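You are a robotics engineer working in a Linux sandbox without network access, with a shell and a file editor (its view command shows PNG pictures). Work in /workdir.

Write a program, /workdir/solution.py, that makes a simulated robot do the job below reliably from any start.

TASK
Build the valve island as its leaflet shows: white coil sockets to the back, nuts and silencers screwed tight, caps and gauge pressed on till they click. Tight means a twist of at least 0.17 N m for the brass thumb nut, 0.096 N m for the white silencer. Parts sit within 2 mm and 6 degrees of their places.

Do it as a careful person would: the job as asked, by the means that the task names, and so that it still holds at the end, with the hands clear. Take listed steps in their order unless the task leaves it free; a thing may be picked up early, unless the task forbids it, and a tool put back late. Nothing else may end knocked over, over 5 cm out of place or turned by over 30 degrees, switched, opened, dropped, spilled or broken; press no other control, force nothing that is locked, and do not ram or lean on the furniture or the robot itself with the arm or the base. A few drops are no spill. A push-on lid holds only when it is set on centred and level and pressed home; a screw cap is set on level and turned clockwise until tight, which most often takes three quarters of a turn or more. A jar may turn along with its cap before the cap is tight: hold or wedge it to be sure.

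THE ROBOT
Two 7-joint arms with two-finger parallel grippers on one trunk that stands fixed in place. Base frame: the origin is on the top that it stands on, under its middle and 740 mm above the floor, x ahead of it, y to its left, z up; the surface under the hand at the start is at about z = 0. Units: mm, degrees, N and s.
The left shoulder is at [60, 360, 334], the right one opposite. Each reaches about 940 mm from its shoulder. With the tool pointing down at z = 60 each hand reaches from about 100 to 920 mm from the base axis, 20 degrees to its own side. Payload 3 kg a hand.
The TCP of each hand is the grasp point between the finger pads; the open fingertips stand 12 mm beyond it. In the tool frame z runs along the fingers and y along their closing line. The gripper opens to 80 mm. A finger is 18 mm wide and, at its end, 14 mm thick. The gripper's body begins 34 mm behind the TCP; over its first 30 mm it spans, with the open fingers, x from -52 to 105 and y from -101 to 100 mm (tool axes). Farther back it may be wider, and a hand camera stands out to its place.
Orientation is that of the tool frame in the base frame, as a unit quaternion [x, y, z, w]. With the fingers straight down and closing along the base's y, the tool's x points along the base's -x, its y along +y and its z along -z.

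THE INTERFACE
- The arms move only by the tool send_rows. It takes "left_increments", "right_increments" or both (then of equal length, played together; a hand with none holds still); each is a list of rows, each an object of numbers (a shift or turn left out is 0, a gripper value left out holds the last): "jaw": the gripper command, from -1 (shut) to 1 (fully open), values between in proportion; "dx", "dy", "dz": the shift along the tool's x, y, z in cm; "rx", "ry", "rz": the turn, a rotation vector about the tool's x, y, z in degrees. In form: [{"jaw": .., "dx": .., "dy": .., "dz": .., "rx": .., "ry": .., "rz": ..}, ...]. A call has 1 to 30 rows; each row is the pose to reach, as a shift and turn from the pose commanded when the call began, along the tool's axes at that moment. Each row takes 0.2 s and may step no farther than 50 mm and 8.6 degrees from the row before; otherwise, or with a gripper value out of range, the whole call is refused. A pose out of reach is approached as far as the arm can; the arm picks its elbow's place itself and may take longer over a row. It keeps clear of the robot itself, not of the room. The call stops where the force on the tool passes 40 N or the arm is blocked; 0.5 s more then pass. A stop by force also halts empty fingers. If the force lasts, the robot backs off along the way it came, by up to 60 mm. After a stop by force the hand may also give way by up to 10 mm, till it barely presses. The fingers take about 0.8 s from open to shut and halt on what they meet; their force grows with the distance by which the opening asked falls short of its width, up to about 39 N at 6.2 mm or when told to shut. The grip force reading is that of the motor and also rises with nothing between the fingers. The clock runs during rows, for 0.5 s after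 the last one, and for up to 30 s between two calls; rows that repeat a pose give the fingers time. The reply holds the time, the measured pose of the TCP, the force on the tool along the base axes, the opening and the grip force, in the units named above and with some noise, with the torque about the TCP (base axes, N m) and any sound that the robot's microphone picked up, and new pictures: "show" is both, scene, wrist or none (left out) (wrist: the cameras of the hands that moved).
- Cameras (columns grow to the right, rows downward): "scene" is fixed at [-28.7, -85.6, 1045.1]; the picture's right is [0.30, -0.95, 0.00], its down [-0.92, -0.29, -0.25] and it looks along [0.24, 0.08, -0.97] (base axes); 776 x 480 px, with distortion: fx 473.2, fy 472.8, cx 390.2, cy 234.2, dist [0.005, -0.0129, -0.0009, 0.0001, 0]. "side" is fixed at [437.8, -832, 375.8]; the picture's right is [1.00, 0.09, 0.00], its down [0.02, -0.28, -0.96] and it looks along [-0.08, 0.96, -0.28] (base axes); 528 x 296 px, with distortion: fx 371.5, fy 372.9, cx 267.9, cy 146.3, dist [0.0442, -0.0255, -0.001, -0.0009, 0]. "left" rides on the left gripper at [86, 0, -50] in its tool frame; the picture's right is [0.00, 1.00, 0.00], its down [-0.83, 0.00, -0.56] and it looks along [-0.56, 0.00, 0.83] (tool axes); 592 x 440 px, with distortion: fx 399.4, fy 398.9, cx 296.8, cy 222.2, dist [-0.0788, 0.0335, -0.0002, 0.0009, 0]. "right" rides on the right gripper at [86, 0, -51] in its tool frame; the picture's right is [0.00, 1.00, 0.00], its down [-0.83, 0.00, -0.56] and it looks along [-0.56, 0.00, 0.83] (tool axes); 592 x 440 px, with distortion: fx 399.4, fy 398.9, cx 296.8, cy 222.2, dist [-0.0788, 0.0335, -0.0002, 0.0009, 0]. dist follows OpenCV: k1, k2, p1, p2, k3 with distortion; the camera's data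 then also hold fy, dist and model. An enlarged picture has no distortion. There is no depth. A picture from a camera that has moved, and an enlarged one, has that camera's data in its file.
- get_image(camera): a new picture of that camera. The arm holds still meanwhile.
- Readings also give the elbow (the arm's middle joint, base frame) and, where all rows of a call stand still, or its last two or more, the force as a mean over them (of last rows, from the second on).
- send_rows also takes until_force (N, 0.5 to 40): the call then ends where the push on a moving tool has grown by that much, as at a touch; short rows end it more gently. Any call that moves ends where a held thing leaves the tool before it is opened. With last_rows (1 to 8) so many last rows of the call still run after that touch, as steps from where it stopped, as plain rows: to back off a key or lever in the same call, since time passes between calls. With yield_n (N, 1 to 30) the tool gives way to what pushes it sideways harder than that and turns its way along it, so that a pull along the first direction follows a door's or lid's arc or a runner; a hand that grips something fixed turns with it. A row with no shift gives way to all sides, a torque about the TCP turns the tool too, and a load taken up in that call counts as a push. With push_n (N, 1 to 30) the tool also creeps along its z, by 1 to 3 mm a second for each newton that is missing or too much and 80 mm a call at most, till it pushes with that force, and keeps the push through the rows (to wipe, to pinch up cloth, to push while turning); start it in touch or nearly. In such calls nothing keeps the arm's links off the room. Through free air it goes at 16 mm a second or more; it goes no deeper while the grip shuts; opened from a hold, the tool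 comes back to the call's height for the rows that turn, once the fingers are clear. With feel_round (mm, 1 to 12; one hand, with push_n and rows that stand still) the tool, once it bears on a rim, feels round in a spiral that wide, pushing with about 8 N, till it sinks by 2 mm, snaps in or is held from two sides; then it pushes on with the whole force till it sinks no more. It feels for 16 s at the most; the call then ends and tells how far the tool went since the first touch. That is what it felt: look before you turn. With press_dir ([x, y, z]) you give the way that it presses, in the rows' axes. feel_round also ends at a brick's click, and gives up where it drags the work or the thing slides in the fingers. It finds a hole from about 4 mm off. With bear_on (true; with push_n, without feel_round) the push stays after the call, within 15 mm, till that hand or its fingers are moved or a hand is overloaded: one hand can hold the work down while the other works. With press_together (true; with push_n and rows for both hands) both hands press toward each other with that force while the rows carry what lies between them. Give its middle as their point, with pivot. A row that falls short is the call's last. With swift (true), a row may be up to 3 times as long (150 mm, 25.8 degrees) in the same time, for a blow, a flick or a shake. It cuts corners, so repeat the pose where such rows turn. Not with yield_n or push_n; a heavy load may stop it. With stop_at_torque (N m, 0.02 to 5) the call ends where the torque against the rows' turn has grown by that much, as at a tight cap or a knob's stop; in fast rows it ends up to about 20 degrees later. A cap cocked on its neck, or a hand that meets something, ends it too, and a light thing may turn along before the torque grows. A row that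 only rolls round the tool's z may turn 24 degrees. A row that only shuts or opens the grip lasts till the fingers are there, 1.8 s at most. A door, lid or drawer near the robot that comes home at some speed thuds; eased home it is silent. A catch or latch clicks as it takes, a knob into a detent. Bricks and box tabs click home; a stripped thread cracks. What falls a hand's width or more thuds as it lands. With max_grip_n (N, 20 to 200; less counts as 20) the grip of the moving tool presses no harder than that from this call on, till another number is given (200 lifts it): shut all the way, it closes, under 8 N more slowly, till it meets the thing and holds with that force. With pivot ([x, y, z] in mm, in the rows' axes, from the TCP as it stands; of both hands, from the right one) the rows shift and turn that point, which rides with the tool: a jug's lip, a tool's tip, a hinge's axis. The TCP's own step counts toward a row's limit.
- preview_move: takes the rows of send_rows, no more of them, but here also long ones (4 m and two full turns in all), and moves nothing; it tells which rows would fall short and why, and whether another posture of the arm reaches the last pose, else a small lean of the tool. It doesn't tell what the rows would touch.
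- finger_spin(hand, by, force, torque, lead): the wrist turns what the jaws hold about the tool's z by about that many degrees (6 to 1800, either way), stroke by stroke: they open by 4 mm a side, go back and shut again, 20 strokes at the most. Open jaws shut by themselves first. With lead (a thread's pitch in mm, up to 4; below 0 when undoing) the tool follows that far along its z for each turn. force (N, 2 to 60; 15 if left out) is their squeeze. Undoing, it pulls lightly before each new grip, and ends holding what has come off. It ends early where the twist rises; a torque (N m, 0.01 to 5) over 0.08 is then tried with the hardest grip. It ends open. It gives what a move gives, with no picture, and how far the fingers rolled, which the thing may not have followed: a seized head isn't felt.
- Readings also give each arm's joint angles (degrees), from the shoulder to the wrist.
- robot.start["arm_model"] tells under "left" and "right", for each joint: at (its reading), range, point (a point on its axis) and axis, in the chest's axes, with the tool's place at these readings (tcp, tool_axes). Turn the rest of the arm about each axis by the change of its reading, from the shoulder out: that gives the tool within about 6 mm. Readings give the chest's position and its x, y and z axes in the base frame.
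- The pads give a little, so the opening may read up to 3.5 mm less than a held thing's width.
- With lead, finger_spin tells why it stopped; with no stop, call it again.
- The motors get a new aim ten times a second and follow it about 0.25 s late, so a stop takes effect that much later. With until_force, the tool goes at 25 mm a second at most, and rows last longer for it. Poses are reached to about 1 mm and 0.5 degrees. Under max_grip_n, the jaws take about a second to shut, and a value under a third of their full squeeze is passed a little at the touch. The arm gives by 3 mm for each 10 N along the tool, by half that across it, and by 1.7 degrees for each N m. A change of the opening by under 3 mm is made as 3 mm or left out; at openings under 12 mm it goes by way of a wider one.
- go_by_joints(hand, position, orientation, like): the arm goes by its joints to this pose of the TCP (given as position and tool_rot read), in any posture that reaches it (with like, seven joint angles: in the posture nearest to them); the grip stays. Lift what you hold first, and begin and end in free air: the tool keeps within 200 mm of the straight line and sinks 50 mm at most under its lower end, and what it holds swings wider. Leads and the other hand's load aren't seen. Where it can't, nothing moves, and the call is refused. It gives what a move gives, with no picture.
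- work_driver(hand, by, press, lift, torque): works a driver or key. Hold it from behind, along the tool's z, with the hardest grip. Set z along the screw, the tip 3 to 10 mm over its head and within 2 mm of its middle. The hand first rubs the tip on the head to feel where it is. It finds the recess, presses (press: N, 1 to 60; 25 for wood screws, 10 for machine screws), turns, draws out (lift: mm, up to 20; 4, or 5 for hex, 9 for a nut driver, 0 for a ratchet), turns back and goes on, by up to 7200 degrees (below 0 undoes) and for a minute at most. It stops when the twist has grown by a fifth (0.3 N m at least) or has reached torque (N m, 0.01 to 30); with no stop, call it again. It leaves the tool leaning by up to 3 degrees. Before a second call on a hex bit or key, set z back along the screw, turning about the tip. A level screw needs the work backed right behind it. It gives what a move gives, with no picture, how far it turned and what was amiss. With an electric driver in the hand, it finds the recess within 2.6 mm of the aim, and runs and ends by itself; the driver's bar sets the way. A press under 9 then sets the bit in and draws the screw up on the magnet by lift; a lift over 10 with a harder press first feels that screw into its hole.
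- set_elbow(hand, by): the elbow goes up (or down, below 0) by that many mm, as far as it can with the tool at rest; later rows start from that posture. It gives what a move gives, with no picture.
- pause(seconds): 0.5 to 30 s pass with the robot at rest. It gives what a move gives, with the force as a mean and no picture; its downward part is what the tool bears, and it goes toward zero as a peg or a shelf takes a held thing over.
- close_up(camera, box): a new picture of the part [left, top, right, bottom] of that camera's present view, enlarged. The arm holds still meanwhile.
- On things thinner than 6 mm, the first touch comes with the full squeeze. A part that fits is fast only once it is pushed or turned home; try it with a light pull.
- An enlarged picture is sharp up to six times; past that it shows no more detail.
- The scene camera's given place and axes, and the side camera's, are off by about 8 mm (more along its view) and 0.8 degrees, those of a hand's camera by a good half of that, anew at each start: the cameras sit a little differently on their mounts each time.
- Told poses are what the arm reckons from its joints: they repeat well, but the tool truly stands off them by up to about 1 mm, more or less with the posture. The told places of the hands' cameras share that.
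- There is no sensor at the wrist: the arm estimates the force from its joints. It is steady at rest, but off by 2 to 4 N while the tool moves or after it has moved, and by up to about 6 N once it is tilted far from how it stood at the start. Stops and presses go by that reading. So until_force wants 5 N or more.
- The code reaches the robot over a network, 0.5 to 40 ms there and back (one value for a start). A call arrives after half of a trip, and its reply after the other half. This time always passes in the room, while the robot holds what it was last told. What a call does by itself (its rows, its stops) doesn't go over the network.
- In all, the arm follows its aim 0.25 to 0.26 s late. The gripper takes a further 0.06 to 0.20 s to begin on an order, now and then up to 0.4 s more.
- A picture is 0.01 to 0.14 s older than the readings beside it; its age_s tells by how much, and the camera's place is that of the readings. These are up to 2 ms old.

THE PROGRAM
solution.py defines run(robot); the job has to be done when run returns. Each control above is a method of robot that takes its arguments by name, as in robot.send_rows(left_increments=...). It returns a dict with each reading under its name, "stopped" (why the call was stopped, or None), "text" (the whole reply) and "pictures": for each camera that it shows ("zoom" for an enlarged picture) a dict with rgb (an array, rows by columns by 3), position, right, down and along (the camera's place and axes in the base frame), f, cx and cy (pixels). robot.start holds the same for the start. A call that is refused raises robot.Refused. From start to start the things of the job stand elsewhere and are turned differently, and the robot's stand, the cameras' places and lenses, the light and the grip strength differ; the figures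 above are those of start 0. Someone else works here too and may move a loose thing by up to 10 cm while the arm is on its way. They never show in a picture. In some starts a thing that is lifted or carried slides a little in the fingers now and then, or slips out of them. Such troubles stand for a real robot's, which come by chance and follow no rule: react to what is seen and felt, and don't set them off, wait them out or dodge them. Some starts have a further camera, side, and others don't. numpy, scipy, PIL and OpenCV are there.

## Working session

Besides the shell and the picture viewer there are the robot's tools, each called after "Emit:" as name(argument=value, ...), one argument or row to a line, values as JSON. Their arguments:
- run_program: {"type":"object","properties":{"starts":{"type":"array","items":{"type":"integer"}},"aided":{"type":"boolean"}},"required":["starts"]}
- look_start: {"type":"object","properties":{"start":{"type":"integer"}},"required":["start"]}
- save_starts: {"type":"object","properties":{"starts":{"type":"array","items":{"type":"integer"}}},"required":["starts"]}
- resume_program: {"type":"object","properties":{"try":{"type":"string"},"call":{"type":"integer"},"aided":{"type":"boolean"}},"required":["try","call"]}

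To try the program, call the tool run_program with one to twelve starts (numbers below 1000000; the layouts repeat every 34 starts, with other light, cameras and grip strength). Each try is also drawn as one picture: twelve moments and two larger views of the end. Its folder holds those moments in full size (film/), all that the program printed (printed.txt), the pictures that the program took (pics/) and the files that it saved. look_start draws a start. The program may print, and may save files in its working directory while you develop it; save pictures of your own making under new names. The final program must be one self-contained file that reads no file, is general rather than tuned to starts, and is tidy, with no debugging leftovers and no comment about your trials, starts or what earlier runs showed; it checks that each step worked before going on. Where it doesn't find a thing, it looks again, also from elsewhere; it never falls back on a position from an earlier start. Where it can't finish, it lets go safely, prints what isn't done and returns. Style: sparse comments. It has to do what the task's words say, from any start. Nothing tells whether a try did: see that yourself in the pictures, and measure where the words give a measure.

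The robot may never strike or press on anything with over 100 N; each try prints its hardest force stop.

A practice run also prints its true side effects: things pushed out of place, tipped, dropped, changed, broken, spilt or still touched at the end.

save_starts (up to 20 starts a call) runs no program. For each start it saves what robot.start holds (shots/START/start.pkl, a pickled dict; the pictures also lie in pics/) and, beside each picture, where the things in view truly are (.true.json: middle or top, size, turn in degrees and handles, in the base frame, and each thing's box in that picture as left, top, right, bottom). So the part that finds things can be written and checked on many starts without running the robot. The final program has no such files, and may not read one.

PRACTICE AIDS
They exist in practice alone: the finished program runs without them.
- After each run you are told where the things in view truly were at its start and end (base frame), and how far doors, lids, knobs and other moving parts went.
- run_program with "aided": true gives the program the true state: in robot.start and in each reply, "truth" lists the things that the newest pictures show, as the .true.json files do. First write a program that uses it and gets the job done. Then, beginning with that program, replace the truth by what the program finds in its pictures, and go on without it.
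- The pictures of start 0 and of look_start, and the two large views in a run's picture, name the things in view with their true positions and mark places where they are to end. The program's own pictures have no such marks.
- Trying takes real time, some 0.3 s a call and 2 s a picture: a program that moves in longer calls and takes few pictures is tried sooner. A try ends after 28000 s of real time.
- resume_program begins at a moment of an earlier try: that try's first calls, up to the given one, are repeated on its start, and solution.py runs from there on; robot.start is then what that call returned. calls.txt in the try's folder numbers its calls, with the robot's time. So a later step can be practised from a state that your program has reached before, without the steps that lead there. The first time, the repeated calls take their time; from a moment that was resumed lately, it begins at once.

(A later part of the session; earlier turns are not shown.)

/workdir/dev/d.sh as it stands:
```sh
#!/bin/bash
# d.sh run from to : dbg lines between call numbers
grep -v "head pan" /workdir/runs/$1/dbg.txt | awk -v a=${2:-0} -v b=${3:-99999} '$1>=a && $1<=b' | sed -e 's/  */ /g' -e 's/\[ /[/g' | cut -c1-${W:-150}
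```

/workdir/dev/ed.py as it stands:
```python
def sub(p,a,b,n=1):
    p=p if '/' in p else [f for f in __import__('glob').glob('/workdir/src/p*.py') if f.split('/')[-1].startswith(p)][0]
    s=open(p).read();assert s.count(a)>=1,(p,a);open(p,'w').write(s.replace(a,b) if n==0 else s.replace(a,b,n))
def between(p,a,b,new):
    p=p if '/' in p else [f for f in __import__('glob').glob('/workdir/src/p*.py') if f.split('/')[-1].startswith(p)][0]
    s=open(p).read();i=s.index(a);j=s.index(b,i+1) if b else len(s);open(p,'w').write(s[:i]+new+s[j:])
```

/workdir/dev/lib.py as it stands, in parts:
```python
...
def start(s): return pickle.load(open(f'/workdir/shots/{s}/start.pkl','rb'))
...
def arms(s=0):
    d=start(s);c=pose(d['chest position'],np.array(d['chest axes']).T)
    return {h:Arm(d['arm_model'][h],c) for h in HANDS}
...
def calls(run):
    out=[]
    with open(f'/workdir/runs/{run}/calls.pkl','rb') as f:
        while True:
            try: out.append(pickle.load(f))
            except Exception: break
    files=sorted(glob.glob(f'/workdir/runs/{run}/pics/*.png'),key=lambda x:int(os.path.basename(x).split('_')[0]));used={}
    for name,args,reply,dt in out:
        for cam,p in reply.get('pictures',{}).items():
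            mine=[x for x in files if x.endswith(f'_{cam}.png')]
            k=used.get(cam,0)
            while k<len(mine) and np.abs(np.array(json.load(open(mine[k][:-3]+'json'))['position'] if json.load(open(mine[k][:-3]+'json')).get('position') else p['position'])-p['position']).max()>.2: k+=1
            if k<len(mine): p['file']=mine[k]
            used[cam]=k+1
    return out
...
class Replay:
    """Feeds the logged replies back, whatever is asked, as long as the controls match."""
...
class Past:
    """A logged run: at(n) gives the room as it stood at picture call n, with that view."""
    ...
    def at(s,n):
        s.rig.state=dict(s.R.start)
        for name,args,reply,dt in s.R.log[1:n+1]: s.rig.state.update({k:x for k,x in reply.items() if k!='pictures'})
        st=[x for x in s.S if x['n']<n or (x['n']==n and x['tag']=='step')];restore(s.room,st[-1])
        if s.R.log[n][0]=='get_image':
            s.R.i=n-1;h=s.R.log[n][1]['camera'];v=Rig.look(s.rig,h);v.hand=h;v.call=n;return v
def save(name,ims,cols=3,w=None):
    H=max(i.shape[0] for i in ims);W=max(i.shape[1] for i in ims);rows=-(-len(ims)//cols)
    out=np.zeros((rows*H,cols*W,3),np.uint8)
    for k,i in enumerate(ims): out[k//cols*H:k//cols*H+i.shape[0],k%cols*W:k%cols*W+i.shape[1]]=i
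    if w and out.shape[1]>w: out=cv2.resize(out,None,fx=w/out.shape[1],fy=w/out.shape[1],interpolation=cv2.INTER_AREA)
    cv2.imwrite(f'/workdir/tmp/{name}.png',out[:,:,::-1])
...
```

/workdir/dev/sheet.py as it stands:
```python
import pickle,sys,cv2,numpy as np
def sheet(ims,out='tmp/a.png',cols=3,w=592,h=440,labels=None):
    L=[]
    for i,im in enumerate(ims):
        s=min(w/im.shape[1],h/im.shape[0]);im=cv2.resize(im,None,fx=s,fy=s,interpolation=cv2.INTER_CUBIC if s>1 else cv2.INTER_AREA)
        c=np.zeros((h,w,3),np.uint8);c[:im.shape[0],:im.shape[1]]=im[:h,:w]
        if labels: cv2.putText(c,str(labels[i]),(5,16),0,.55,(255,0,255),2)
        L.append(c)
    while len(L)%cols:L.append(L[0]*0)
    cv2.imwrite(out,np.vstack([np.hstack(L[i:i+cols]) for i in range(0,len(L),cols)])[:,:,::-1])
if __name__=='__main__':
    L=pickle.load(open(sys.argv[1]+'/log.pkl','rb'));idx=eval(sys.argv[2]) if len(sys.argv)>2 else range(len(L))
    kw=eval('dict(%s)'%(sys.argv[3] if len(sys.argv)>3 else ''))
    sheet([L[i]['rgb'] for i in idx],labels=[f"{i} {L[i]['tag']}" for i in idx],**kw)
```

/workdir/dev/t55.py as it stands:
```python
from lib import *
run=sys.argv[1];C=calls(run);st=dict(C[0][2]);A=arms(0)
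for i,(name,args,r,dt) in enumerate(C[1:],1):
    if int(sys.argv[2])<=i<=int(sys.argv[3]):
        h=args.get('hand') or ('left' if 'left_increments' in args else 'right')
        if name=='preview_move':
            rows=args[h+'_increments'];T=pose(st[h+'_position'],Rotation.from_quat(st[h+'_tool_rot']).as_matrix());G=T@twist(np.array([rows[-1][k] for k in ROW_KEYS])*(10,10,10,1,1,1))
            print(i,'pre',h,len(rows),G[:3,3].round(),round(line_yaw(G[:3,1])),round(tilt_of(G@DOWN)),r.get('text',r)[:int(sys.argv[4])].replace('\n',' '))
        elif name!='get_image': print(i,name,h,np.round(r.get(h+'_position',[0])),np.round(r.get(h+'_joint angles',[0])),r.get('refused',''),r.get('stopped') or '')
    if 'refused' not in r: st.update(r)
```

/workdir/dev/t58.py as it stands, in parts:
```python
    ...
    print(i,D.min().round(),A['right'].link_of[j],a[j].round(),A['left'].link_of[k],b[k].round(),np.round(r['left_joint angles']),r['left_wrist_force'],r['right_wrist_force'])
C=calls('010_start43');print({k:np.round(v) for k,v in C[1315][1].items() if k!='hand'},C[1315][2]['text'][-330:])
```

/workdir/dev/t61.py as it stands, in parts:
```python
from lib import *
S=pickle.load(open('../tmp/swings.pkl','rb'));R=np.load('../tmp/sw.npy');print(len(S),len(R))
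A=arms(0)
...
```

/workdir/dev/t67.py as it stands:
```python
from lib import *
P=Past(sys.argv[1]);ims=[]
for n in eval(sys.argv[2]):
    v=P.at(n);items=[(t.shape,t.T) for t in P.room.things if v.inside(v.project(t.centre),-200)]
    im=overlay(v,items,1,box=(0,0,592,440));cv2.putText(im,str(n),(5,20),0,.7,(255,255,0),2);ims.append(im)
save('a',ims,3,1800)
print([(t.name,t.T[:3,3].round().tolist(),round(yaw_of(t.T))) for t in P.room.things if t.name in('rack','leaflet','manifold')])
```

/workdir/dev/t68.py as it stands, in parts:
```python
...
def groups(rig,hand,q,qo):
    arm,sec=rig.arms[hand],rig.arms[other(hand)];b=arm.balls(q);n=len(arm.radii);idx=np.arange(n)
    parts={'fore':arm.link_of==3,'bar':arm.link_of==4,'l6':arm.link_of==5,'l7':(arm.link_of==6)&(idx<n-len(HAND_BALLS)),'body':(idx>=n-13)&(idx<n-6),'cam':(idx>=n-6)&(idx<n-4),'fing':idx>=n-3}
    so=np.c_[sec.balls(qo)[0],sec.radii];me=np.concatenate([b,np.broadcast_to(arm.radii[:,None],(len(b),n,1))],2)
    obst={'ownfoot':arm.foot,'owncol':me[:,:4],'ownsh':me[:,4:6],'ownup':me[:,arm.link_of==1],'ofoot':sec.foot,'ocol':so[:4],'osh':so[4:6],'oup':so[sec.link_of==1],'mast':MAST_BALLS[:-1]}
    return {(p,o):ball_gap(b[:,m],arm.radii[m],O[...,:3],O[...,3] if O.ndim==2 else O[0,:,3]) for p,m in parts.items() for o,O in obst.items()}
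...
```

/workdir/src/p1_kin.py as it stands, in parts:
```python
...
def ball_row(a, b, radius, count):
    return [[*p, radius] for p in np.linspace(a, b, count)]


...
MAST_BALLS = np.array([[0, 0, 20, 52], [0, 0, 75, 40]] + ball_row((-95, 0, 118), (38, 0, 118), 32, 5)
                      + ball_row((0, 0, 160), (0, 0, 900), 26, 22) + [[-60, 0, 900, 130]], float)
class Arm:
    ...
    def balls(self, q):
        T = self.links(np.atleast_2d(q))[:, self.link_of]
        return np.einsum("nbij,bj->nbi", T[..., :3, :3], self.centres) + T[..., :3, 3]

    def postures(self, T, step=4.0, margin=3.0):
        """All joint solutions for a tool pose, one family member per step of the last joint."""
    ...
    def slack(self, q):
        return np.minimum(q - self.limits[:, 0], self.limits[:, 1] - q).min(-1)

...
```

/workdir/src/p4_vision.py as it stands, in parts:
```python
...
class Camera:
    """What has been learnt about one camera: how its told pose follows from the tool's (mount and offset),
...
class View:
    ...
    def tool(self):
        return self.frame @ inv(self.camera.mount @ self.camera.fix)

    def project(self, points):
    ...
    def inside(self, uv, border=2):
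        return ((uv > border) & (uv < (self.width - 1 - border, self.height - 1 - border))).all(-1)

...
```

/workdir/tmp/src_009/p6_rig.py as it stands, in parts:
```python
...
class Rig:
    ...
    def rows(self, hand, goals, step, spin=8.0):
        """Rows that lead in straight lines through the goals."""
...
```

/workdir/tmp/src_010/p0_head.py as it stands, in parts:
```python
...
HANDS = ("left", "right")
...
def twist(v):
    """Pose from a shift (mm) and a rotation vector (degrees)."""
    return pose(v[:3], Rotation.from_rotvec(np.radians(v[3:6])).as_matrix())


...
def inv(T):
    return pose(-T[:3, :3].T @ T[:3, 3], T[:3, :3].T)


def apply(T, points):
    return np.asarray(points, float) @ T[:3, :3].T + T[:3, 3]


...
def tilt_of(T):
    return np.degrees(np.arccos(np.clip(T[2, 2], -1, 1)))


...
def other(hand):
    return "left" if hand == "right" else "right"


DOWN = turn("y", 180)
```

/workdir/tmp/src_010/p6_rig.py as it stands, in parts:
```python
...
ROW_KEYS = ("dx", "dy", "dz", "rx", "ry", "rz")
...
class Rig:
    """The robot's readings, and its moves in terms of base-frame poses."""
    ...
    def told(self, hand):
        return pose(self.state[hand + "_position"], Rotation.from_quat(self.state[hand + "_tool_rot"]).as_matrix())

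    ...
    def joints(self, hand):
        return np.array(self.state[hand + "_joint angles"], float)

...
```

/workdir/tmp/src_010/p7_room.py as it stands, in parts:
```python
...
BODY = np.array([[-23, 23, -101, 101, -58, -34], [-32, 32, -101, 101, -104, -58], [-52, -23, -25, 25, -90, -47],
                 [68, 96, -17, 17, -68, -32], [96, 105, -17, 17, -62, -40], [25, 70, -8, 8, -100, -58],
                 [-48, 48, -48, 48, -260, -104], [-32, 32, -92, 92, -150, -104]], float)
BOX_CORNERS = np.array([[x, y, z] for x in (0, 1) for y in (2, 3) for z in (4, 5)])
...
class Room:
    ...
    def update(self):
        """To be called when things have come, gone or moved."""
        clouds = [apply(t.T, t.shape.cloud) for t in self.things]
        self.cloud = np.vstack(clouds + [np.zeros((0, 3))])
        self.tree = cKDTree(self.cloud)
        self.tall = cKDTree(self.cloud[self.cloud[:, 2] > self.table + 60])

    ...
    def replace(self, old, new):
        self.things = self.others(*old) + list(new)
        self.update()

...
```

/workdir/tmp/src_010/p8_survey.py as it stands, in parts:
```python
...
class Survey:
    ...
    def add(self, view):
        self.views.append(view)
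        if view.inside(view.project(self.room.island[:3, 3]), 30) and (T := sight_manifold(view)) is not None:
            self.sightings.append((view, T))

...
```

```bash
cd /workdir/dev; rm -f ../tmp/a.png; cat > t70.py <<'E'
from lib import *
ims=[]
def draw(p):
    v=View(p,Camera());im=p['rgb'].copy();z=776/im.shape[1];im=cv2.resize(im,None,fx=z,fy=z)
    for b in MAST_BALLS[:-1]:
        d=apply(v.back,b[:3])[2]
        if d>100: cv2.circle(im,tuple((z*v.project(b[:3])).astype(int).tolist()),int(z*b[3]*v.focal[0]/d),(255,0,255),1)
    cv2.putText(im,str(np.round(p['position'])),(5,20),0,.6,(255,255,0),2)
    return im
for s in (1,2,7): ims.append(draw(start(s)['pictures']['scene']))
k=0
for s in range(34):
    p=start(s)['pictures'].get('side')
    if p is not None:
        v=View(p,Camera())
        if v.inside(v.project(np.array([0,0,300.])),30) and k<3: ims.append(draw(p));k+=1
save('a',ims,3,2000)
E
python3 t70.py
```

```text
(no output)
```

View /workdir/tmp/a.png

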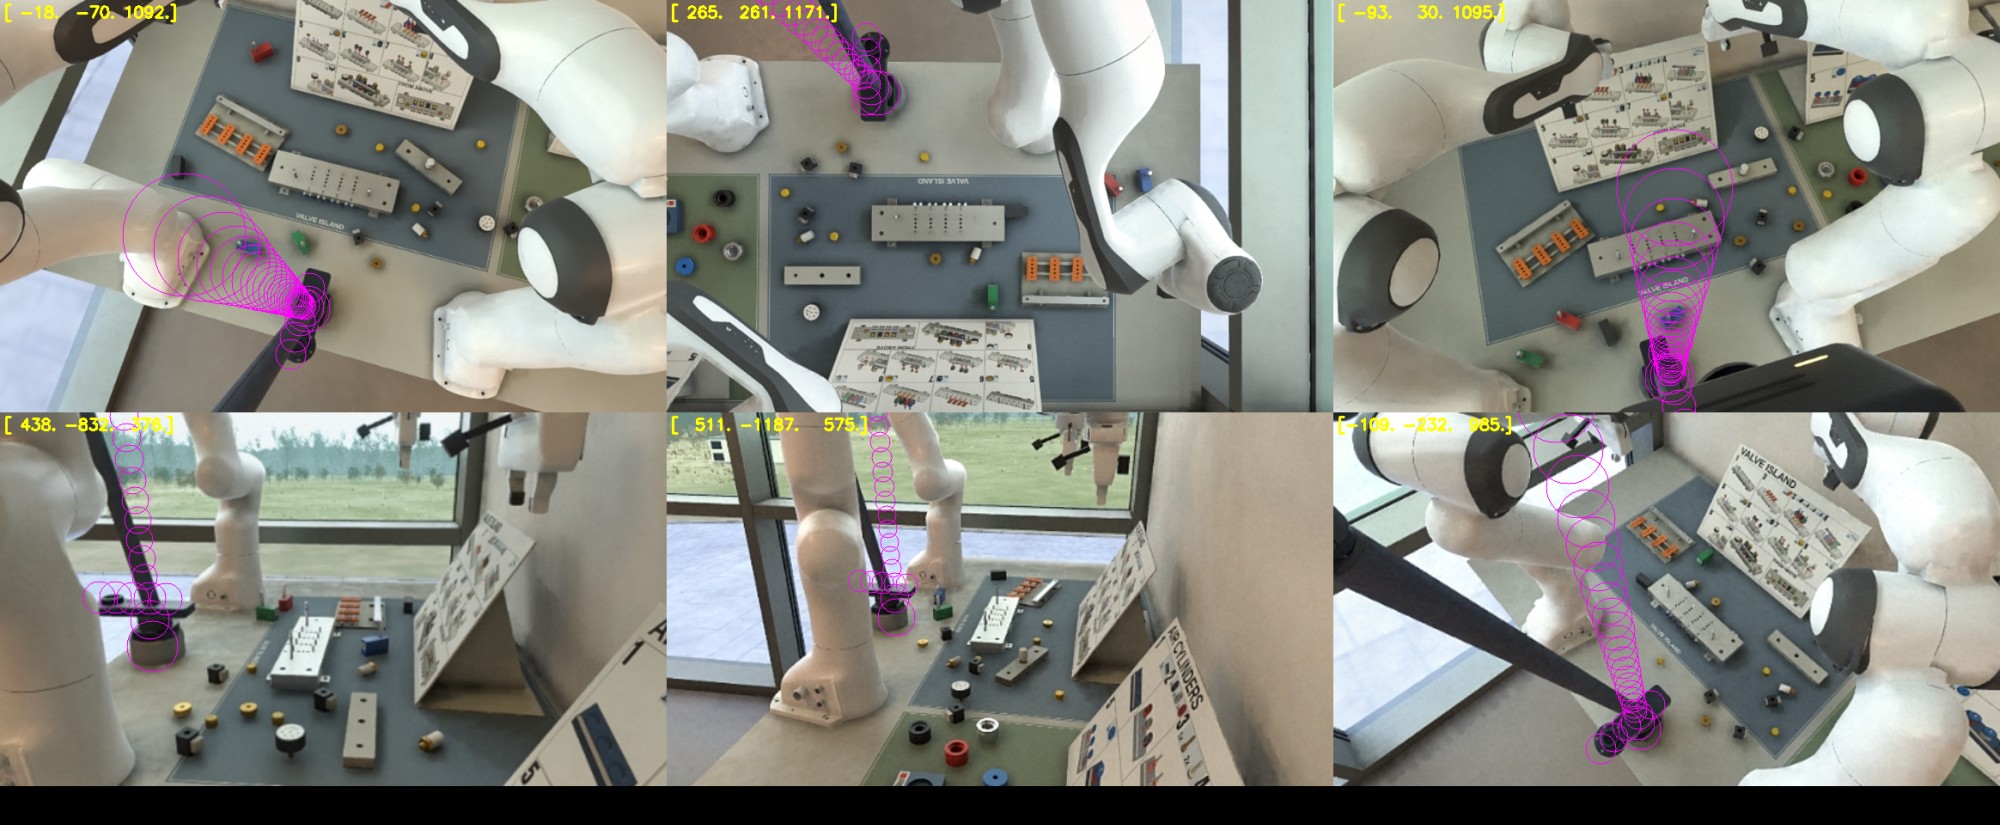

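```bash
cd /workdir/dev; rm -f ../tmp/a.png; python3 - <<'E'
from ed import *
between('p1','# The camera mast with','\n\n\nclass Arm','''# The camera mast with its bracket and its head, in the base frame.
MAST_BALLS = np.array([[0, 0, 15, 48], [0, 0, 70, 38]] + ball_row((-95, 0, 105), (45, 0, 105), 30, 5)
                      + ball_row((-10, 0, 150), (-185, 0, 800), 24, 20) + [[-200, 0, 880, 110]], float)''')
E
sed -i 's/for b in MAST_BALLS\[:-1\]/for b in MAST_BALLS/' t70.py; python3 t70.py
```

```text
(no output)
```

View /workdir/tmp/a.png

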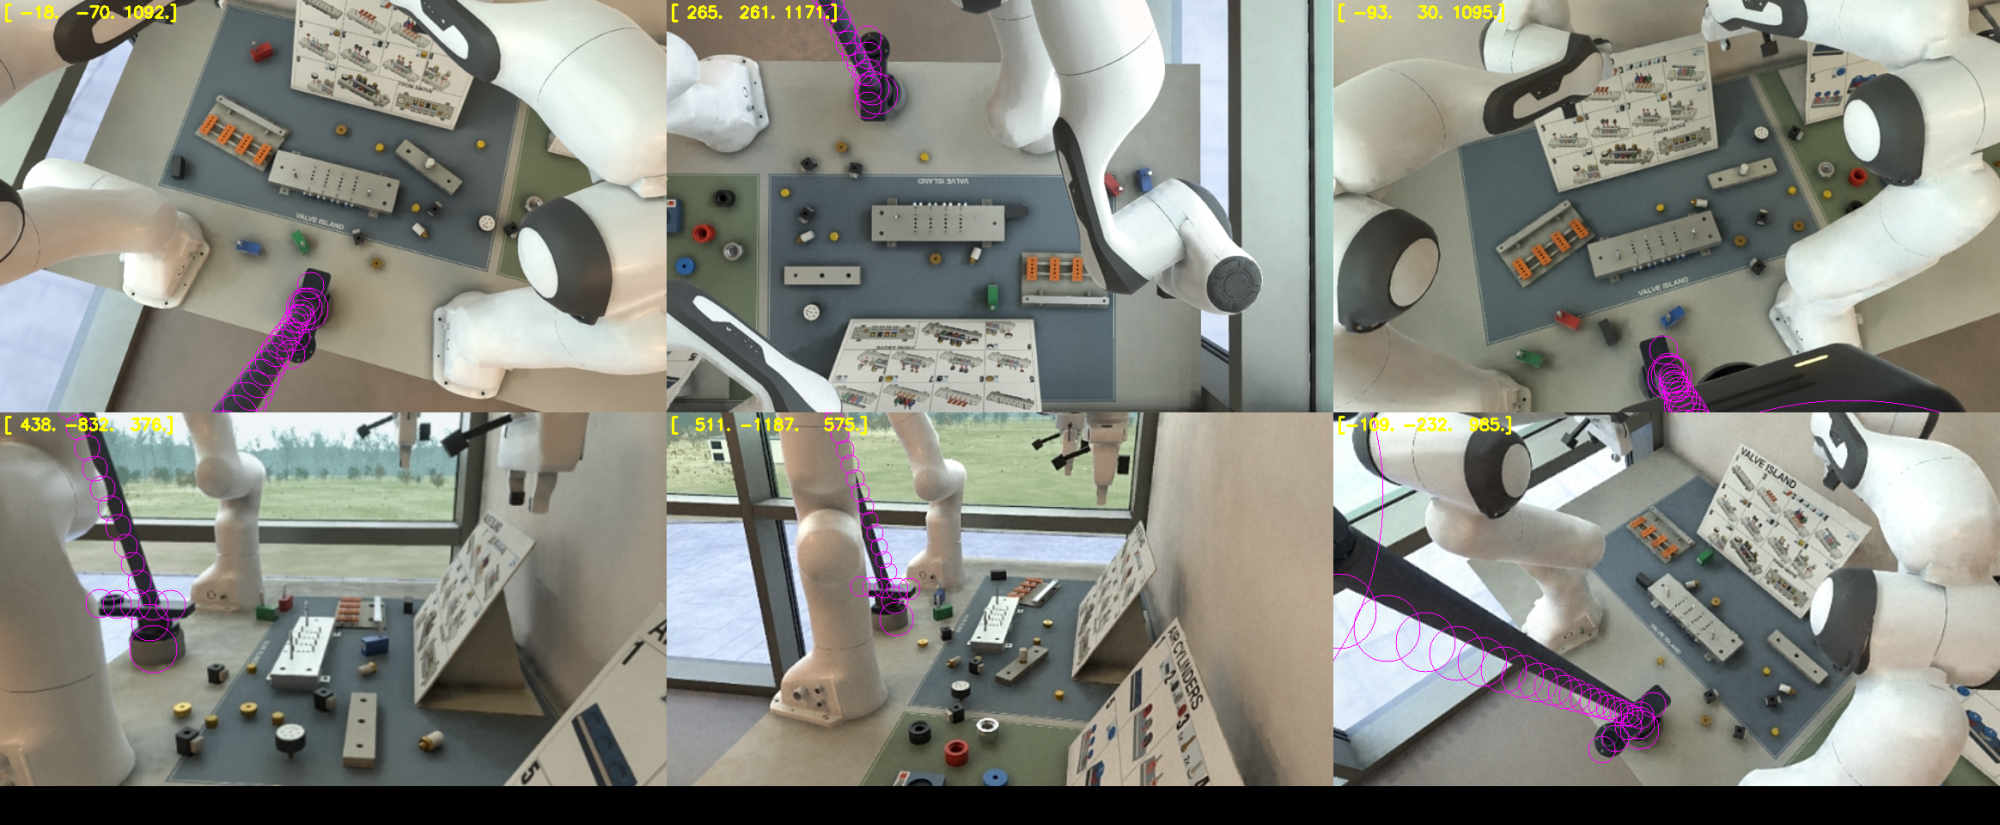

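```bash
cd /workdir/dev; python3 - <<'E'
from ed import *
sub('p1','ball_row((-10, 0, 150), (-185, 0, 800), 24, 20) + [[-200, 0, 880, 110]]','ball_row((-8, 0, 150), (-162, 0, 800), 22, 20) + [[-175, 0, 890, 110]]')
E
cat > t71.py <<'E'
from t68 import *
data=[];seen=set()
for d in sorted(glob.glob('/workdir/runs/010_*')+glob.glob('/workdir/runs/009_*')):
    run=os.path.basename(d);C=calls(run);rig=Rig(Replay(run))
    for i,(name,args,r,dt) in enumerate(C[1:],1):
        if name=='preview_move' and 'text' in r:
            h='left' if 'left_increments' in args else 'right';row=args[h+'_increments'][-1]
            T=rig.told(h)@twist(np.array([row.get(k,0) for k in ROW_KEYS])*(10,10,10,1,1,1))
            t=r['text'].partition('would fall short')[2];ok=not t or 'another posture' in t
            if t and not ok and 'no clear posture' not in t: continue
            key=(h,*(T[:3,3]/6).round(),*(T[:3,:3].ravel()*12).round(),ok)
            if key in seen: continue
            seen.add(key);a=rig.arms[h];q=a.postures(T,6.)
            if not len(q): print('noik',ok);continue
            G=groups(rig,h,q,rig.joints(other(h)));F=np.array(list(G.values())).T
            if F.min(1).max()>110: continue
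            data.append((run,i,h,T,ok,q,F.astype(np.float32),a.slack(q),t[:260]))
        if 'refused' not in r: rig.state.update({k:x for k,x in r.items() if k!='pictures'})
pickle.dump((list(G),data),open('../tmp/prev.pkl','wb'));print(len(data),sum(d[4] for d in data))
E
timeout 550 python3 t71.py | sort | uniq -c; timeout 200 python3 t68.py | tail -7
```

```text
      1 3135 2827
fore ownup 16,19,32 | mast 1,30,67
bar ownfoot 28,31,33 | owncol 7,12,20 | ownsh -27,-13,0 | ownup 30,36,40 | ofoot 55,63,79 | ocol 6,10,18 | osh 1,2,8 | oup 30,51,60 | mast -4,-2,6
l6 owncol 27,46,58 | ownsh 1,12,25 | ownup 48,64,78 | ocol 34,36,66 | osh 6,15,26 | oup 55,66,91 | mast 18,55,78
l7 ownfoot 40,43,51 | owncol 22,41,49 | ownsh 0,18,24 | ofoot 43,59,67 | ocol 31,33,53 | osh 11,13,20 | oup 38,73,98 | mast 9,33,53
body ownfoot 24,31,45 | owncol 11,30,47 | ownsh 27,41,49 | ofoot 35,38,45 | ocol 20,27,35 | osh 17,25,35 | oup 49,78,107 | mast -2,3,22
cam ownfoot 23,23,58 | owncol 21,22,44 | ownsh 0,1,40 | ofoot 34,63,80 | ocol 21,22,66 | osh 11,16,66 | mast -2,10,30
fing ownfoot 30,37,56 | owncol 28,40,63 | ownsh 35,52,67 | ofoot 32,44,54 | ocol 24,28,42 | osh 43,68,76 | mast -1,5,23
```

```bash
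cd /workdir/dev; cat > t72.py <<'E'
from lib import *
K,D=pickle.load(open('../tmp/prev.pkl','rb'))
P=list(dict.fromkeys(k[0] for k in K));O=list(dict.fromkeys(k[1] for k in K));pi=np.array([P.index(k[0]) for k in K]);oi=np.array([O.index(k[1]) for k in K])
F=np.vstack([d[6] for d in D]);first=np.cumsum([0]+[len(d[6]) for d in D[:-1]]);y=np.array([d[4] for d in D]);sl=np.concatenate([d[7] for d in D])
def value(x): return np.maximum.reduceat(np.minimum((F-x[pi]-x[len(P)+oi]).min(1),(sl-x[-1])*10),first)
def loss(x):
    v=value(x);p=1/(1+np.exp(-v/4));p=.01+.98*p
    return -(y*np.log(p)+(1-y)*np.log(1-p)).sum()+.01*(x[:len(P)]**2).sum()
x=np.r_[np.zeros(len(P)),np.full(len(O),25.),3];best=loss(x)
for st in (10,10,5,5,2):
    for i in range(len(x)):
        for s in (st,-st):
            while True:
                z=x.copy();z[i]+=s*(.2 if i==len(x)-1 else 1);l=loss(z)
                if l<best-.05: x,best=z,l
                else: break
print(best,dict(zip(P+O+['slack'],x.tolist())))
v=value(x);e=[-100,-20,-10,-5,0,5,10,15,20,30,50,200]
print(' '.join('%d:%d/%d'%(a,y[(v>=a)&(v<b)].sum(),((v>=a)&(v<b)).sum()) for a,b in zip(e,e[1:])))
for d,w in zip(D,v):
    if not d[4] and w>12: print(d[0][2:],d[1],d[2][0],d[3][:3,3].round(),round(tilt_of(d[3]@DOWN)),round(w),d[8][10:150].replace('the arm would meet','').replace('no clear posture reaches the last pose from here',''))
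E
timeout 550 python3 t72.py | sed 's/  */ /g' | cut -c1-330 | head -40
```

```text
419.4507485340312 {'fore': 0.0, 'bar': -18.0, 'l6': 5.0, 'l7': 10.0, 'body': 0.0, 'cam': -3.0, 'fing': 3.0, 'ownfoot': 25.0, 'owncol': -5.0, 'ownsh': 5.0, 'ownup': 5.0, 'ofoot': 25.0, 'ocol': 35.0, 'osh': 5.0, 'oup': 25.0, 'mast': -10.0, 'slack': 1.0}
-100:0/21 -20:23/96 -10:13/73 -5:30/82 0:73/126 5:104/138 10:166/172 15:211/216 20:552/556 30:954/954 50:701/701
0_start34 198 r [190. 305. 49.] 10 12 ow 1: the robot's body; short by 196.0 mm and 113.0 degrees; ; it does wi
0_start34 278 l [149. 238. 50.] 0 16 ow 1: the robot's body; short by 290.0 mm and 53.0 degrees; ; it does wit
0_start34 279 l [149. 238. 50.] 0 16 ow 1: the robot's body; short by 296.0 mm and 61.0 degrees; ; it does wit
0_start34 285 r [149. 237. 50.] 10 20 ow 1: the robot's body; short by 3.0 mm and 0.0 degrees; ; it does with t
0_start34 288 r [149. 237. 50.] 10 21 ow 1: the robot's body; short by 3.0 mm and 0.0 degrees; ; it does with t
0_start37 647 l [ 281. -254. 16.] 40 20 ow 1: the robot's body; short by 62.0 mm and 10.0 degrees; ; it does with
0_start37 649 l [ 280. -254. 15.] 50 18 ow 1: the robot's body; short by 139.0 mm and 21.0 degrees; ; it does wit
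0_start43 896 l [ 276. -436. 16.] 20 18 ow 1: the other arm; short by 254.0 mm and 29.0 degrees; ; it does with t
0_start46 546 r [-35. 224. 146.] 40 15 ow 1: the robot's body; short by 222.0 mm and 19.0 degrees; ; it does wit
0_start46 1063 r [-61. 188. 146.] 20 24 ow 1: the robot's body; short by 261.0 mm and 28.0 degrees; ; it does wit
0_start50 245 l [209. 530. 50.] 20 28 ow 1: the robot's body; short by 199.0 mm and 30.0 degrees; ; it does wit
```

```bash
cd /workdir/dev; cat > t73.py <<'E'
from t68 import *
S=pickle.load(open('../tmp/swings.pkl','rb'));A={};rows=[];seen=set()
for run,i,hand,q0,like,qo,ref,q1,dt,op in S:
    rig=A.get(run) or A.setdefault(run,Rig(Replay(run)))
    key=(hand,*(q0/4).round(),*(like/4).round(),bool(ref))
    if key in seen: continue
    seen.add(key);q=np.linspace(q0,like,9);G=groups(rig,hand,q,qo);rows.append((bool(ref),np.array(list(G.values())).T,rig.arms[hand].slack(q),q,run,i,hand))
K=list(G);P=list(dict.fromkeys(k[0] for k in K));O=list(dict.fromkeys(k[1] for k in K));pi=np.array([P.index(k[0]) for k in K]);oi=np.array([O.index(k[1]) for k in K])
y=~np.array([r[0] for r in rows]);Fa=np.array([r[1] for r in rows]);sa=np.array([r[2] for r in rows]);print(len(y),(~y).sum())
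for tag,sel in (('end',[-1]),('start',[0]),('path',slice(None)),('notstart',slice(1,None))):
    F=Fa[:,sel].min(1);sl=sa[:,sel].min(1)
    def value(x): return np.minimum((F-x[pi]-x[len(P)+oi]).min(1),(sl-x[-1])*10)
    def loss(x):
        p=.02+.972/(1+np.exp(-value(x)/4));return -(y*np.log(p)+(1-y)*np.log(1-p)).sum()+.01*(x[:len(P)]**2).sum()
    x=np.r_[np.zeros(len(P)),np.full(len(O),15.),2];best=loss(x)
    for st in (10,10,5,5,2):
        for i in range(len(x)):
            for s in (st,-st):
                while True:
                    z=x.copy();z[i]+=s*(.2 if i==len(x)-1 else 1);l=loss(z)
                    if l<best-.05: x,best=z,l
                    else: break
    print(tag,round(best),dict(zip(P+O+['slack'],x.round(1).tolist())))
    v=value(x);e=[-100,-10,-5,0,5,10,15,20,30,50,900]
    print(' '.join('%d:%d/%d'%(a,y[(v>=a)&(v<b)].sum(),((v>=a)&(v<b)).sum()) for a,b in zip(e,e[1:])))
# walls
for run,n in (('010_start43',1315),):
    P_=Past(run);P_.at(n);r=P_.room
    for h in HANDS:
        a=r.rig.arms[h];q=r.rig.joints(h);b=apply(inv(r.island),a.balls(q)[0]);print(h,q,'max v',(b[:,1]+a.radii).max(),np.argmax(b[:,1]+a.radii),len(b),'boxes',apply(inv(r.island)@r.rig.tool(h),BODY[:,BOX_CORNERS])[...,1].max(1),r.island[:3,3])
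E
timeout 550 python3 t73.py | sed 's/  */ /g' | cut -c1-330; cat t56.py; timeout 300 python3 t56.py | cut -c1-200 | head -30
```

```text
4894 194
end 505 {'fore': 0.0, 'bar': 2.0, 'l6': 3.0, 'l7': -2.0, 'body': -5.0, 'cam': -8.0, 'fing': 2.0, 'ownfoot': 25.0, 'owncol': 25.0, 'ownsh': 3.0, 'ownup': -5.0, 'ofoot': 15.0, 'ocol': 5.0, 'osh': 15.0, 'oup': 15.0, 'mast': 10.0, 'slack': 2.6}
-100:2/58 -10:10/30 -5:12/25 0:12/34 5:51/57 10:28/29 15:35/35 20:80/81 30:200/205 50:4270/4340
start 788 {'fore': 0.0, 'bar': -8.0, 'l6': 0.0, 'l7': -8.0, 'body': 10.0, 'cam': -8.0, 'fing': 2.0, 'ownfoot': 32.0, 'owncol': 7.0, 'ownsh': 5.0, 'ownup': 5.0, 'ofoot': 15.0, 'ocol': 8.0, 'osh': 15.0, 'oup': 15.0, 'mast': 11.0, 'slack': 3.0}
-100:16/35 -10:6/14 -5:11/29 0:34/44 5:36/46 10:34/41 15:25/26 20:89/96 30:269/278 50:4180/4285
path 429 {'fore': 0.0, 'bar': -8.0, 'l6': 1.0, 'l7': -2.0, 'body': 0.0, 'cam': -5.0, 'fing': 0.0, 'ownfoot': 25.0, 'owncol': 15.0, 'ownsh': 2.0, 'ownup': -5.0, 'ofoot': 15.0, 'ocol': 5.0, 'osh': 15.0, 'oup': 15.0, 'mast': 15.0, 'slack': 3.0}
-100:17/72 -10:5/25 -5:28/62 0:72/106 5:52/63 10:51/57 15:49/50 20:123/125 30:354/364 50:3949/3970
notstart 537 {'fore': 0.0, 'bar': -5.0, 'l6': 3.0, 'l7': 0.0, 'body': -5.0, 'cam': -8.0, 'fing': 0.0, 'ownfoot': 27.0, 'owncol': 25.0, 'ownsh': 3.0, 'ownup': -5.0, 'ofoot': 15.0, 'ocol': 5.0, 'osh': 15.0, 'oup': 15.0, 'mast': 15.0, 'slack': 2.4}
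-100:7/57 -10:1/22 -5:21/39 0:29/39 5:49/60 10:37/46 15:43/44 20:106/110 30:334/359 50:4073/4118
left [ -5.4 -41.5 -8.7 112. -6.3 109.2 -14. ] max v 88.30389958148271 37 41 boxes [ 51.68 60.89 80.64 -39.48 -67.51 3.65 77.5 61.09] [292.47 -69.45 28.02]
right [-13. 7. 8.5 116.9 4.7 57.3 -90.7] max v 443.67970935587186 28 41 boxes [439.16 440.65 367.29 345.45 342.2 341.73 391.41 432.18] [292.47 -69.45 28.02]
from lib import *
import re
for run in sorted(os.path.basename(d) for d in glob.glob('/workdir/runs/010_*')):
    C=calls(run);S=states(f'/workdir/runs/{run}');I=S[-1]['island'];A=Rig(Replay(run)).arms;low=0
    for i,(name,args,r,dt) in enumerate(C[1:],1):
        if 'left_joint angles' in r:
            b=apply(inv(I),A['left'].balls(np.array(r['left_joint angles']))[0]);low=min(low,(b[:,0]-A['left'].radii).min())
        k=[x for x in r if 'leant' in x or 'pressed on' in x or 'struck' in x]
        if k or 'limit' in (r.get('stopped') or '') or 'blocked' in (r.get('stopped') or ''):
            h=args.get('hand') or ('left' if 'left_increments' in args else 'right')
            b=apply(inv(I),A[h].balls(np.array(r[h+'_joint angles']))[0]);j=np.argmin(b[:,0]-A[h].radii)
            print(run,i,name,h,k,(r['stopped'] or '')[:70],'tcp',apply(inv(I),r[h+'_position']).round(),'min u',(b[j]-(A[h].radii[j],0,0)).round(),'max v',(b[:,1]+A[h].radii).max().round())
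    print(run,'island',I[:2,3].round(),'lowest u',round(low))
010_start34 island [293.  29.] lowest u -623
010_start35 159 send_rows right ['the right forearm leant on something, up to 27 N'] stopped in row 2 (right hand): the arm was blocked; the commanded pose tcp [-380.  -26.  105.] min u [-487.  -44.  
010_start35 161 send_rows right ['the right forearm leant on something, up to 7 N'] stopped in row 3 (left hand): the arm was blocked (arm near the other  tcp [-379.  -29.   99.] min u [-486.  -49.  1
010_start35 island [293.  30.] lowest u -605
010_start36 island [293. 130.] lowest u -643
010_start37 island [293.  30.] lowest u -603
010_start38 island [293. 430.] lowest u -585
010_start40 island [293.  30.] lowest u -604
010_start41 island [293. -70.] lowest u -649
010_start43 507 send_rows left [] stopped in row 15 (left hand): the force on the tool passed its limit  tcp [-87. -14.  73.] min u [-557. -240.  305.] max v 93.0
010_start43 508 send_rows left [] stopped in row 1 (left hand): the force on the tool passed its limit a tcp [-87. -15.  73.] min u [-557. -240.  305.] max v 93.0
010_start43 1315 go_by_joints right [] stopped (right hand): the force on the tool passed its limit at 40 N ( tcp [324. 335. 257.] min u [ 164. -218.  306.] max v 444.0
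010_start43 island [292. -69.] lowest u -674
010_start46 563 go_by_joints left ['the left wrist leant on something, up to 69 N'] stopped (left hand): the arm was blocked (hand on something outside);  tcp [-596.  -10.  433.] min u [-764.  -12.  6
010_start46 656 go_by_joints left ['the left wrist leant on something, up to 64 N'] stopped (left hand): the force on the tool passed its limit at 40 N (t tcp [-607.   -8.  433.] min u [-776.  -10.  6
010_start46 657 go_by_joints left ['the left wrist leant on something, up to 50 N'] stopped (left hand): the arm was blocked (hand on something outside);  tcp [-607.   -8.  433.] min u [-776.   -9.  6
010_start46 864 go_by_joints left ['the left wrist leant on something, up to 52 N'] stopped (left hand): the arm was blocked (hand on something outside);  tcp [-597.   -8.  433.] min u [-764.  -10.  6
010_start46 island [242.  81.] lowest u -776
010_start50 island [293. 130.] lowest u -660
010_start51 island [292. 130.] lowest u -621
010_start61 island [293.  30.] lowest u -605
```

```bash
cd /workdir/dev; python3 - <<'E'
from lib import *
import re
k=0
for d in sorted(glob.glob('/workdir/runs/010_*')):
    run=os.path.basename(d);C=calls(run);k=0
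    for i,(name,args,r,dt) in enumerate(C):
        if name=='preview_move' and 'text' in r:
            rows=list(args.values())[0];t=r['text'].partition('would fall short')[2]
            if len(rows)>1 and t and k<5:
                k+=1;print(run[-2:],i,len(rows),t.replace('the arm would meet','').replace('no clear posture reaches the last pose from here','NCP').replace('another posture of the arm reaches the last pose','AP')[:150])
E
python3 t55.py 010_start43 500 512 120; W=150 ./d.sh 010_start43 490 520
```

```text
34 498 8 : row 5 (row 5:  the other arm; short by 8.0 mm and 0.0 degrees; AP)
34 517 8 : row 5 (row 5:  the other arm; short by 6.0 mm and 0.0 degrees; AP)
34 534 8 : row 3, 4, 5, 6, 7, 8 (row 3:  the robot's body; short by 18.0 mm and 0.0 degrees; AP)
34 564 8 : row 3, 4, 5, 6, 7, 8 (row 3:  the robot's body; short by 19.0 mm and 0.0 degrees; AP)
34 595 8 : row 5 (row 5:  the other arm; short by 9.0 mm and 0.0 degrees; AP)
35 173 7 : row 2, 3, 4, 5, 6, 7 (row 2:  the robot's body; short by 5.0 mm and 0.0 degrees; AP)
35 704 8 : row 2, 3, 4, 5, 6, 7, 8 (row 2:  the robot's body; short by 7.0 mm and 0.0 degrees; AP)
38 236 3 : row 3 (row 3: joint 4, 7 at its end (1 is at the shoulder); short by 6.0 mm and 1.0 degrees; AP)
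38 240 6 : row 6 (row 6: the arm can't take that pose from this posture; short by 4.0 mm and 0.0 degrees; AP)
38 278 3 : row 3 (row 3: joint 4 at its end (1 is at the shoulder); short by 5.0 mm and 1.0 degrees; AP)
38 284 6 : row 6 (row 6: the arm can't take that pose from this posture; short by 4.0 mm and 0.0 degrees; AP)
38 371 7 : row 5, 6, 7 (row 5:  the robot's body; short by 11.0 mm and 0.0 degrees; NCP; it does with the tool turned by [-13.0, -5.0, -5.0] degrees about the 
41 582 8 : row 4, 5, 6, 7, 8 (row 4:  the robot's body; short by 8.0 mm and 0.0 degrees; NCP; it does with the tool turned by [-7.0, 13.0, 0.0] degrees about t
41 592 8 : row 6, 7, 8 (row 6:  the robot's body; short by 8.0 mm and 0.0 degrees; NCP; it does with the tool turned by [-12.0, 6.0, 7.0] degrees about the bas
41 601 8 : row 7, 8 (row 7:  the robot's body; short by 17.0 mm and 0.0 degrees; NCP; it does with the tool turned by [-12.0, 6.0, 7.0] degrees about the base 
41 609 8 : row 2, 3, 4, 5, 6, 7, 8 (row 2:  the robot's body; short by 8.0 mm and 0.0 degrees; NCP; it does with the tool turned by [-28.0, 10.0, 0.0] degrees 
43 167 7 : row 2, 3, 4, 5, 6, 7 (row 2:  the robot's body; short by 5.0 mm and 0.0 degrees; AP)
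500 send_rows left [278.  19.  89.] [  8.  11.  44. 154. -24.  19. -97.]  
501 finger_spin left [278.  18.  88.] [  -2.   14.   53.  153.  -33.   21. -127.]  
502 send_rows left [278.  18.  88.] [  -2.   14.   53.  153.  -33.   21. -127.]  
503 send_rows left [278.  18.  88.] [  -2.   14.   53.  153.  -33.   21. -127.]  
504 send_rows left [279.  18. 120.] [ -16.    6.   71.  155.  -14.   24. -141.]  
505 send_rows left [279.  18. 120.] [ -16.    6.   71.  155.  -14.   24. -141.]  
506 send_rows left [278.  18. 120.] [ -16.    6.   71.  155.  -13.   24. -141.]  
507 send_rows left [278.  18. 102.] [  -7.   11.   60.  154.  -26.   22. -132.]  stopped in row 15 (left hand): the force on the tool passed its limit at 40 N (the readings are from after the stop); the commanded pose is now the measured one
508 send_rows left [278.  18. 101.] [  -7.   11.   59.  154.  -27.   22. -132.]  stopped in row 1 (left hand): the force on the tool passed its limit at 40 N (the readings are from after the stop); the commanded pose is now the measured one
509 send_rows left [278.  18. 101.] [  -7.   11.   59.  154.  -27.   22. -132.]  
510 send_rows left [279.  18.  88.] [  -2.   14.   53.  153.  -33.   21. -127.]  
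511 finger_spin left [278.  18.  88.] [ -18.   24.   66.  151.  -52.   29. -186.]  
512 send_rows left [278.  18.  88.] [ -18.   24.   66.  151.  -52.   29. -186.]  
493 stop 3.86
497 stop 20.46
501 # finger_spin [-88.17 -14.86 59.27] op 36.3 396.0 4 
507 > send_rows {'stopped': 'stopped in row 15 (left hand): the force on the tool passed its limit ', 'stopped in row 15 (left hand)': 'the force on t
507 stop 20.06
508 > send_rows {'stopped': 'stopped in row 1 (left hand): the force on the tool passed its limit a', 'stopped in row 1 (left hand)': 'the force on th
511 # finger_spin [-87.84 -14.89 59.89] op 36.1 252.0 2 
518 stop 18.88
```

```bash
cd /workdir/dev; grep -n "silencer\|holder" ../runs/010_start43/dbg.txt | head -12 | cut -c1-170;  W=150 ./d.sh 010_start43 890 975 | head -40
```

```text
212:678  plan left at [ 415. -329.   27.] tilt 0 slant 10 10 w 18 32 lift 0.0 0.0 cost 7.9 to holder 
222:703   TROUBLE the silencer did not stay in its place
223:703  search silencer [ 412.6  -389.44   27.02]
272:924 STEP silencer t 1755.8
303:1002 STEP silencer t 1996.8
304:1003  search silencer
345:1070  plan left at [ 411. -383.   36.] tilt 14 slant 10 24 w 18 32 lift 0.0 0.0 cost 9.44 to holder 
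346:1076   TROUBLE the silencer is not where it was
347:1077  search silencer [ 410.58 -382.82   35.67]
394:1214  search silencer
896 denied left [275. -437. 16.] 20
903 plan left at [400. -40. 7.] tilt 0 slant 10 10 w 18 32 lift 1.0 0.0 cost 8.73 to manifold 
909 confirm [-0.38 -0.32 0.46] 0.75
917 in_hand [0.52 -0.1 0.33 -0.03 0.15 -0. ] 0.77 op [17.1, 79.6]
917 drift [0.21 -0. -0.02 -0.04]
920 stop 5.14
920 peck 1.14
921 > send_rows {'heard': 'snap'}
921 # send_rows 22 [-15.01 15.08 78.56] op 17.1 snap
924 drift [0.19 -0.04 0.12 -0.04]
924 verify [-0.05 -0. 0.69 -0.17 -0.56 -0. ] 0.82
924 STEP silencer t 1755.8
925 plan right at [416. 72. 9.] tilt 90 slant 10 80 w 18 32 lift 5.0 0.0 cost 26.35 to manifold 
933 confirm [-0.24 -0.42 -0. ] 0.71
945 in_hand [0. 0. 0. 0. 0. 0.] 0.26 op [32.1, 16.3]
945 drift [-0.79 0.04 -0.24 0.02]
947 peck -0.54
950 drift [-0.55 0.21 0.06 -0.02]
950 verify [-0.39 0.19 0. 0.09 -0.28 -0. ] 0.58
951 plan left at [270. -197. 44.] tilt 0 slant 0 0 w 18 32 lift 0.0 0.0 cost 4.3 to manifold INPLACE
959 confirm [-0.68 0.13 60.73] 0.58
962 # finger_spin [128.42 -23.08 31.84] op 27.8 60.0 1 
964 # finger_spin [127.82 -22.98 32.24] op 27.9 60.0 1 
966 # finger_spin [128.02 -23.08 32.64] op 28.1 60.0 1 
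968 # finger_spin [128.42 -23.28 31.74] op 27.9 60.0 1 
970 # finger_spin [128.22 -23.08 31.54] op 27.9 60.0 1 
972 # finger_spin [128.92 -23.28 31.84] op 28.1 60.0 1 
974 # finger_spin [128.62 -22.98 31.94] op 28.1 60.0 1 
```

```bash
cd /workdir/dev; rm -f ../tmp/a.png; W=150 ./d.sh 010_start43 670 745 | head -30; python3 t55.py 010_start43 690 703 70; python3 t67.py 010_start43 "[686,694,700,703,705,1076]"; python3 - <<'E'
from lib import *
C=calls('010_start43')
for i in range(503,510): print(i,{k:v for k,v in C[i][1].items() if 'incr' not in k},C[i][2]['left_wrist_force'],C[i][2]['left_position'],C[i][2]['left_opening'],C[i][2]['time_s'])
print(C[507][2]['text'][:600])
E
```

```text
678 plan left at [415. -329. 27.] tilt 0 slant 10 10 w 18 32 lift 0.0 0.0 cost 7.9 to holder 
684 confirm [0.33 1.07 5.16] 0.53
692 in_hand [0.06 0.05 -0.05 -0.03 0.02 -0.01] 0.37 op [16.9, 46.6]
692 drift [0.59 0.11 -0.02 -0.03]
695 stop 6.4
695 peck 5.9
696 > send_rows {'the left tool went since the first touch': '[0.5, 1.7, -3.2]'}
696 # send_rows [317.74 119.74 17.81] op 16.9 
699 drift [0.11 -0.32 0.01 1.3 ]
703 drift [0.56 5.01 -0.02 -1.96]
703 TROUBLE the silencer did not stay in its place
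703 search silencer [412.6 -389.44 27.02]
713 inspect [413. -389. 15.] None
716 changes [66. -56. 12.] [31. 187. 12.] [161. 180. 12.] [408. -414. 12.]
730 inspect [66. -56. 12.] None
733 inspect [31. 187. 12.] None
733 TROUBLE there is no free way for the arm
733 TROUBLE there is no free way for the arm
733 TROUBLE there is no free way for the arm
733 TROUBLE there is no free way for the arm
733 inspect [161. 180. 12.] None
733 TROUBLE there is no free way for the arm
733 TROUBLE there is no free way for the arm
733 TROUBLE there is no free way for the arm
733 TROUBLE there is no free way for the arm
733 inspect [408. -414. 12.] None
733 TROUBLE there is no free way for the arm
733 TROUBLE there is no free way for the arm
742 inspect [413. -375. 35.] None
690 send_rows left [ 414. -389.   94.] [  64.   68.    2.   48.   -3.   54. -176.]  
691 send_rows left [ 413. -388.   64.] [  64.   72.    3.   45.   -4.   53. -176.]  
693 send_rows left [ 413. -388.   55.] [  64.   73.    2.   45.   -4.   52. -175.]  
694 send_rows left [ 412. -388.   49.] [  64.   73.    3.   44.   -4.   52. -175.]  stopped in row 8 (left hand): the force on the tool changed by as much as was asked; the commanded pose now lies on the row's line, as far along as the tool got
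695 send_rows left [ 413. -388.   50.] [  64.   74.    3.   43.   -4.   53. -176.]  stopped in row 5 (left hand): the force on the tool changed by as much as was asked; the commanded pose now lies on the row's line, as far along as the tool got
696 send_rows left [ 413. -387.   46.] [  62.   74.    5.   45.   -6.   52. -176.]  
697 send_rows left [ 413. -387.   46.] [  62.   74.    5.   45.   -6.   52. -176.]  
698 send_rows left [ 411. -381.  117.] [  62.   63.    5.   54.   -6.   54. -174.]  
700 send_rows left [ 410. -380.  143.] [  62.   60.    6.   55.   -6.   56. -174.]  
701 go_by_joints left [ 405. -376.  183.] [  55.   48.   14.   78.  -21.   32. -163.]  
702 send_rows left [ 405. -376.  183.] [  54.   48.   14.   78.  -21.   32. -163.]  
503 {} [2.2, 1.0, 2.2] [278.0, 18.5, 87.9] 39.3 819.1
504 {} [2.0, 0.7, -0.1] [279.2, 17.7, 119.6] 39.3 820.2
505 {} [1.8, 0.5, -0.1] [279.0, 17.5, 119.6] 0.0 821.3
506 {} [1.3, 1.1, 1.3] [278.0, 17.9, 119.6] 0.0 822.1
507 {'until_force': 6} [2.6, 0.9, 2.5] [278.1, 17.7, 101.5] 0.0 825.5
508 {} [0.2, -0.1, 0.8] [277.8, 17.6, 101.1] 0.0 826.2
509 {} [0.3, -0.2, 2.1] [277.6, 17.5, 100.8] 37.9 827.4
time_s: 825.5
left_position: [278.1, 17.7, 101.5]
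left_tool_rot: [0.969, -0.245, -0.001, -0.001]
left_wrist_force: [2.6, 0.9, 2.5]
left_wrist_torque: [-0.03, 0.42, -0.02]
left_opening: 0.0
left_gripper_force: 0.1
left_joint angles: [-7.3, 11.3, 59.5, 154.0, -26.4, 22.5, -132.0]
left_elbow: [170.9, 302.0, 635.9]
right_position: [319.4, -470.2, 620.0]
right_tool_rot: [0.0, 1.0, -0.002, -0.001]
right_wrist_force: [-0.4, 0.0, 0.3]
right_wrist_torque: [-0.13, -0.11, -0.08]
right_opening: 22.6
right_gripper_force: 0.0
right_joint angles: [-5.1, -41.7, -8.9, 112.2, -6.5, 109.2, -13.9]
right_elbow: [-Traceback (most recent call last):
  File "/workdir/dev/t67.py", line 4, in <module>
    v=P.at(n);items=[(t.shape,t.T) for t in P.room.things if v.inside(v.project(t.centre),-200)]
                                                             ^^^^^^^^
AttributeError: 'NoneType' object has no attribute 'inside'
```

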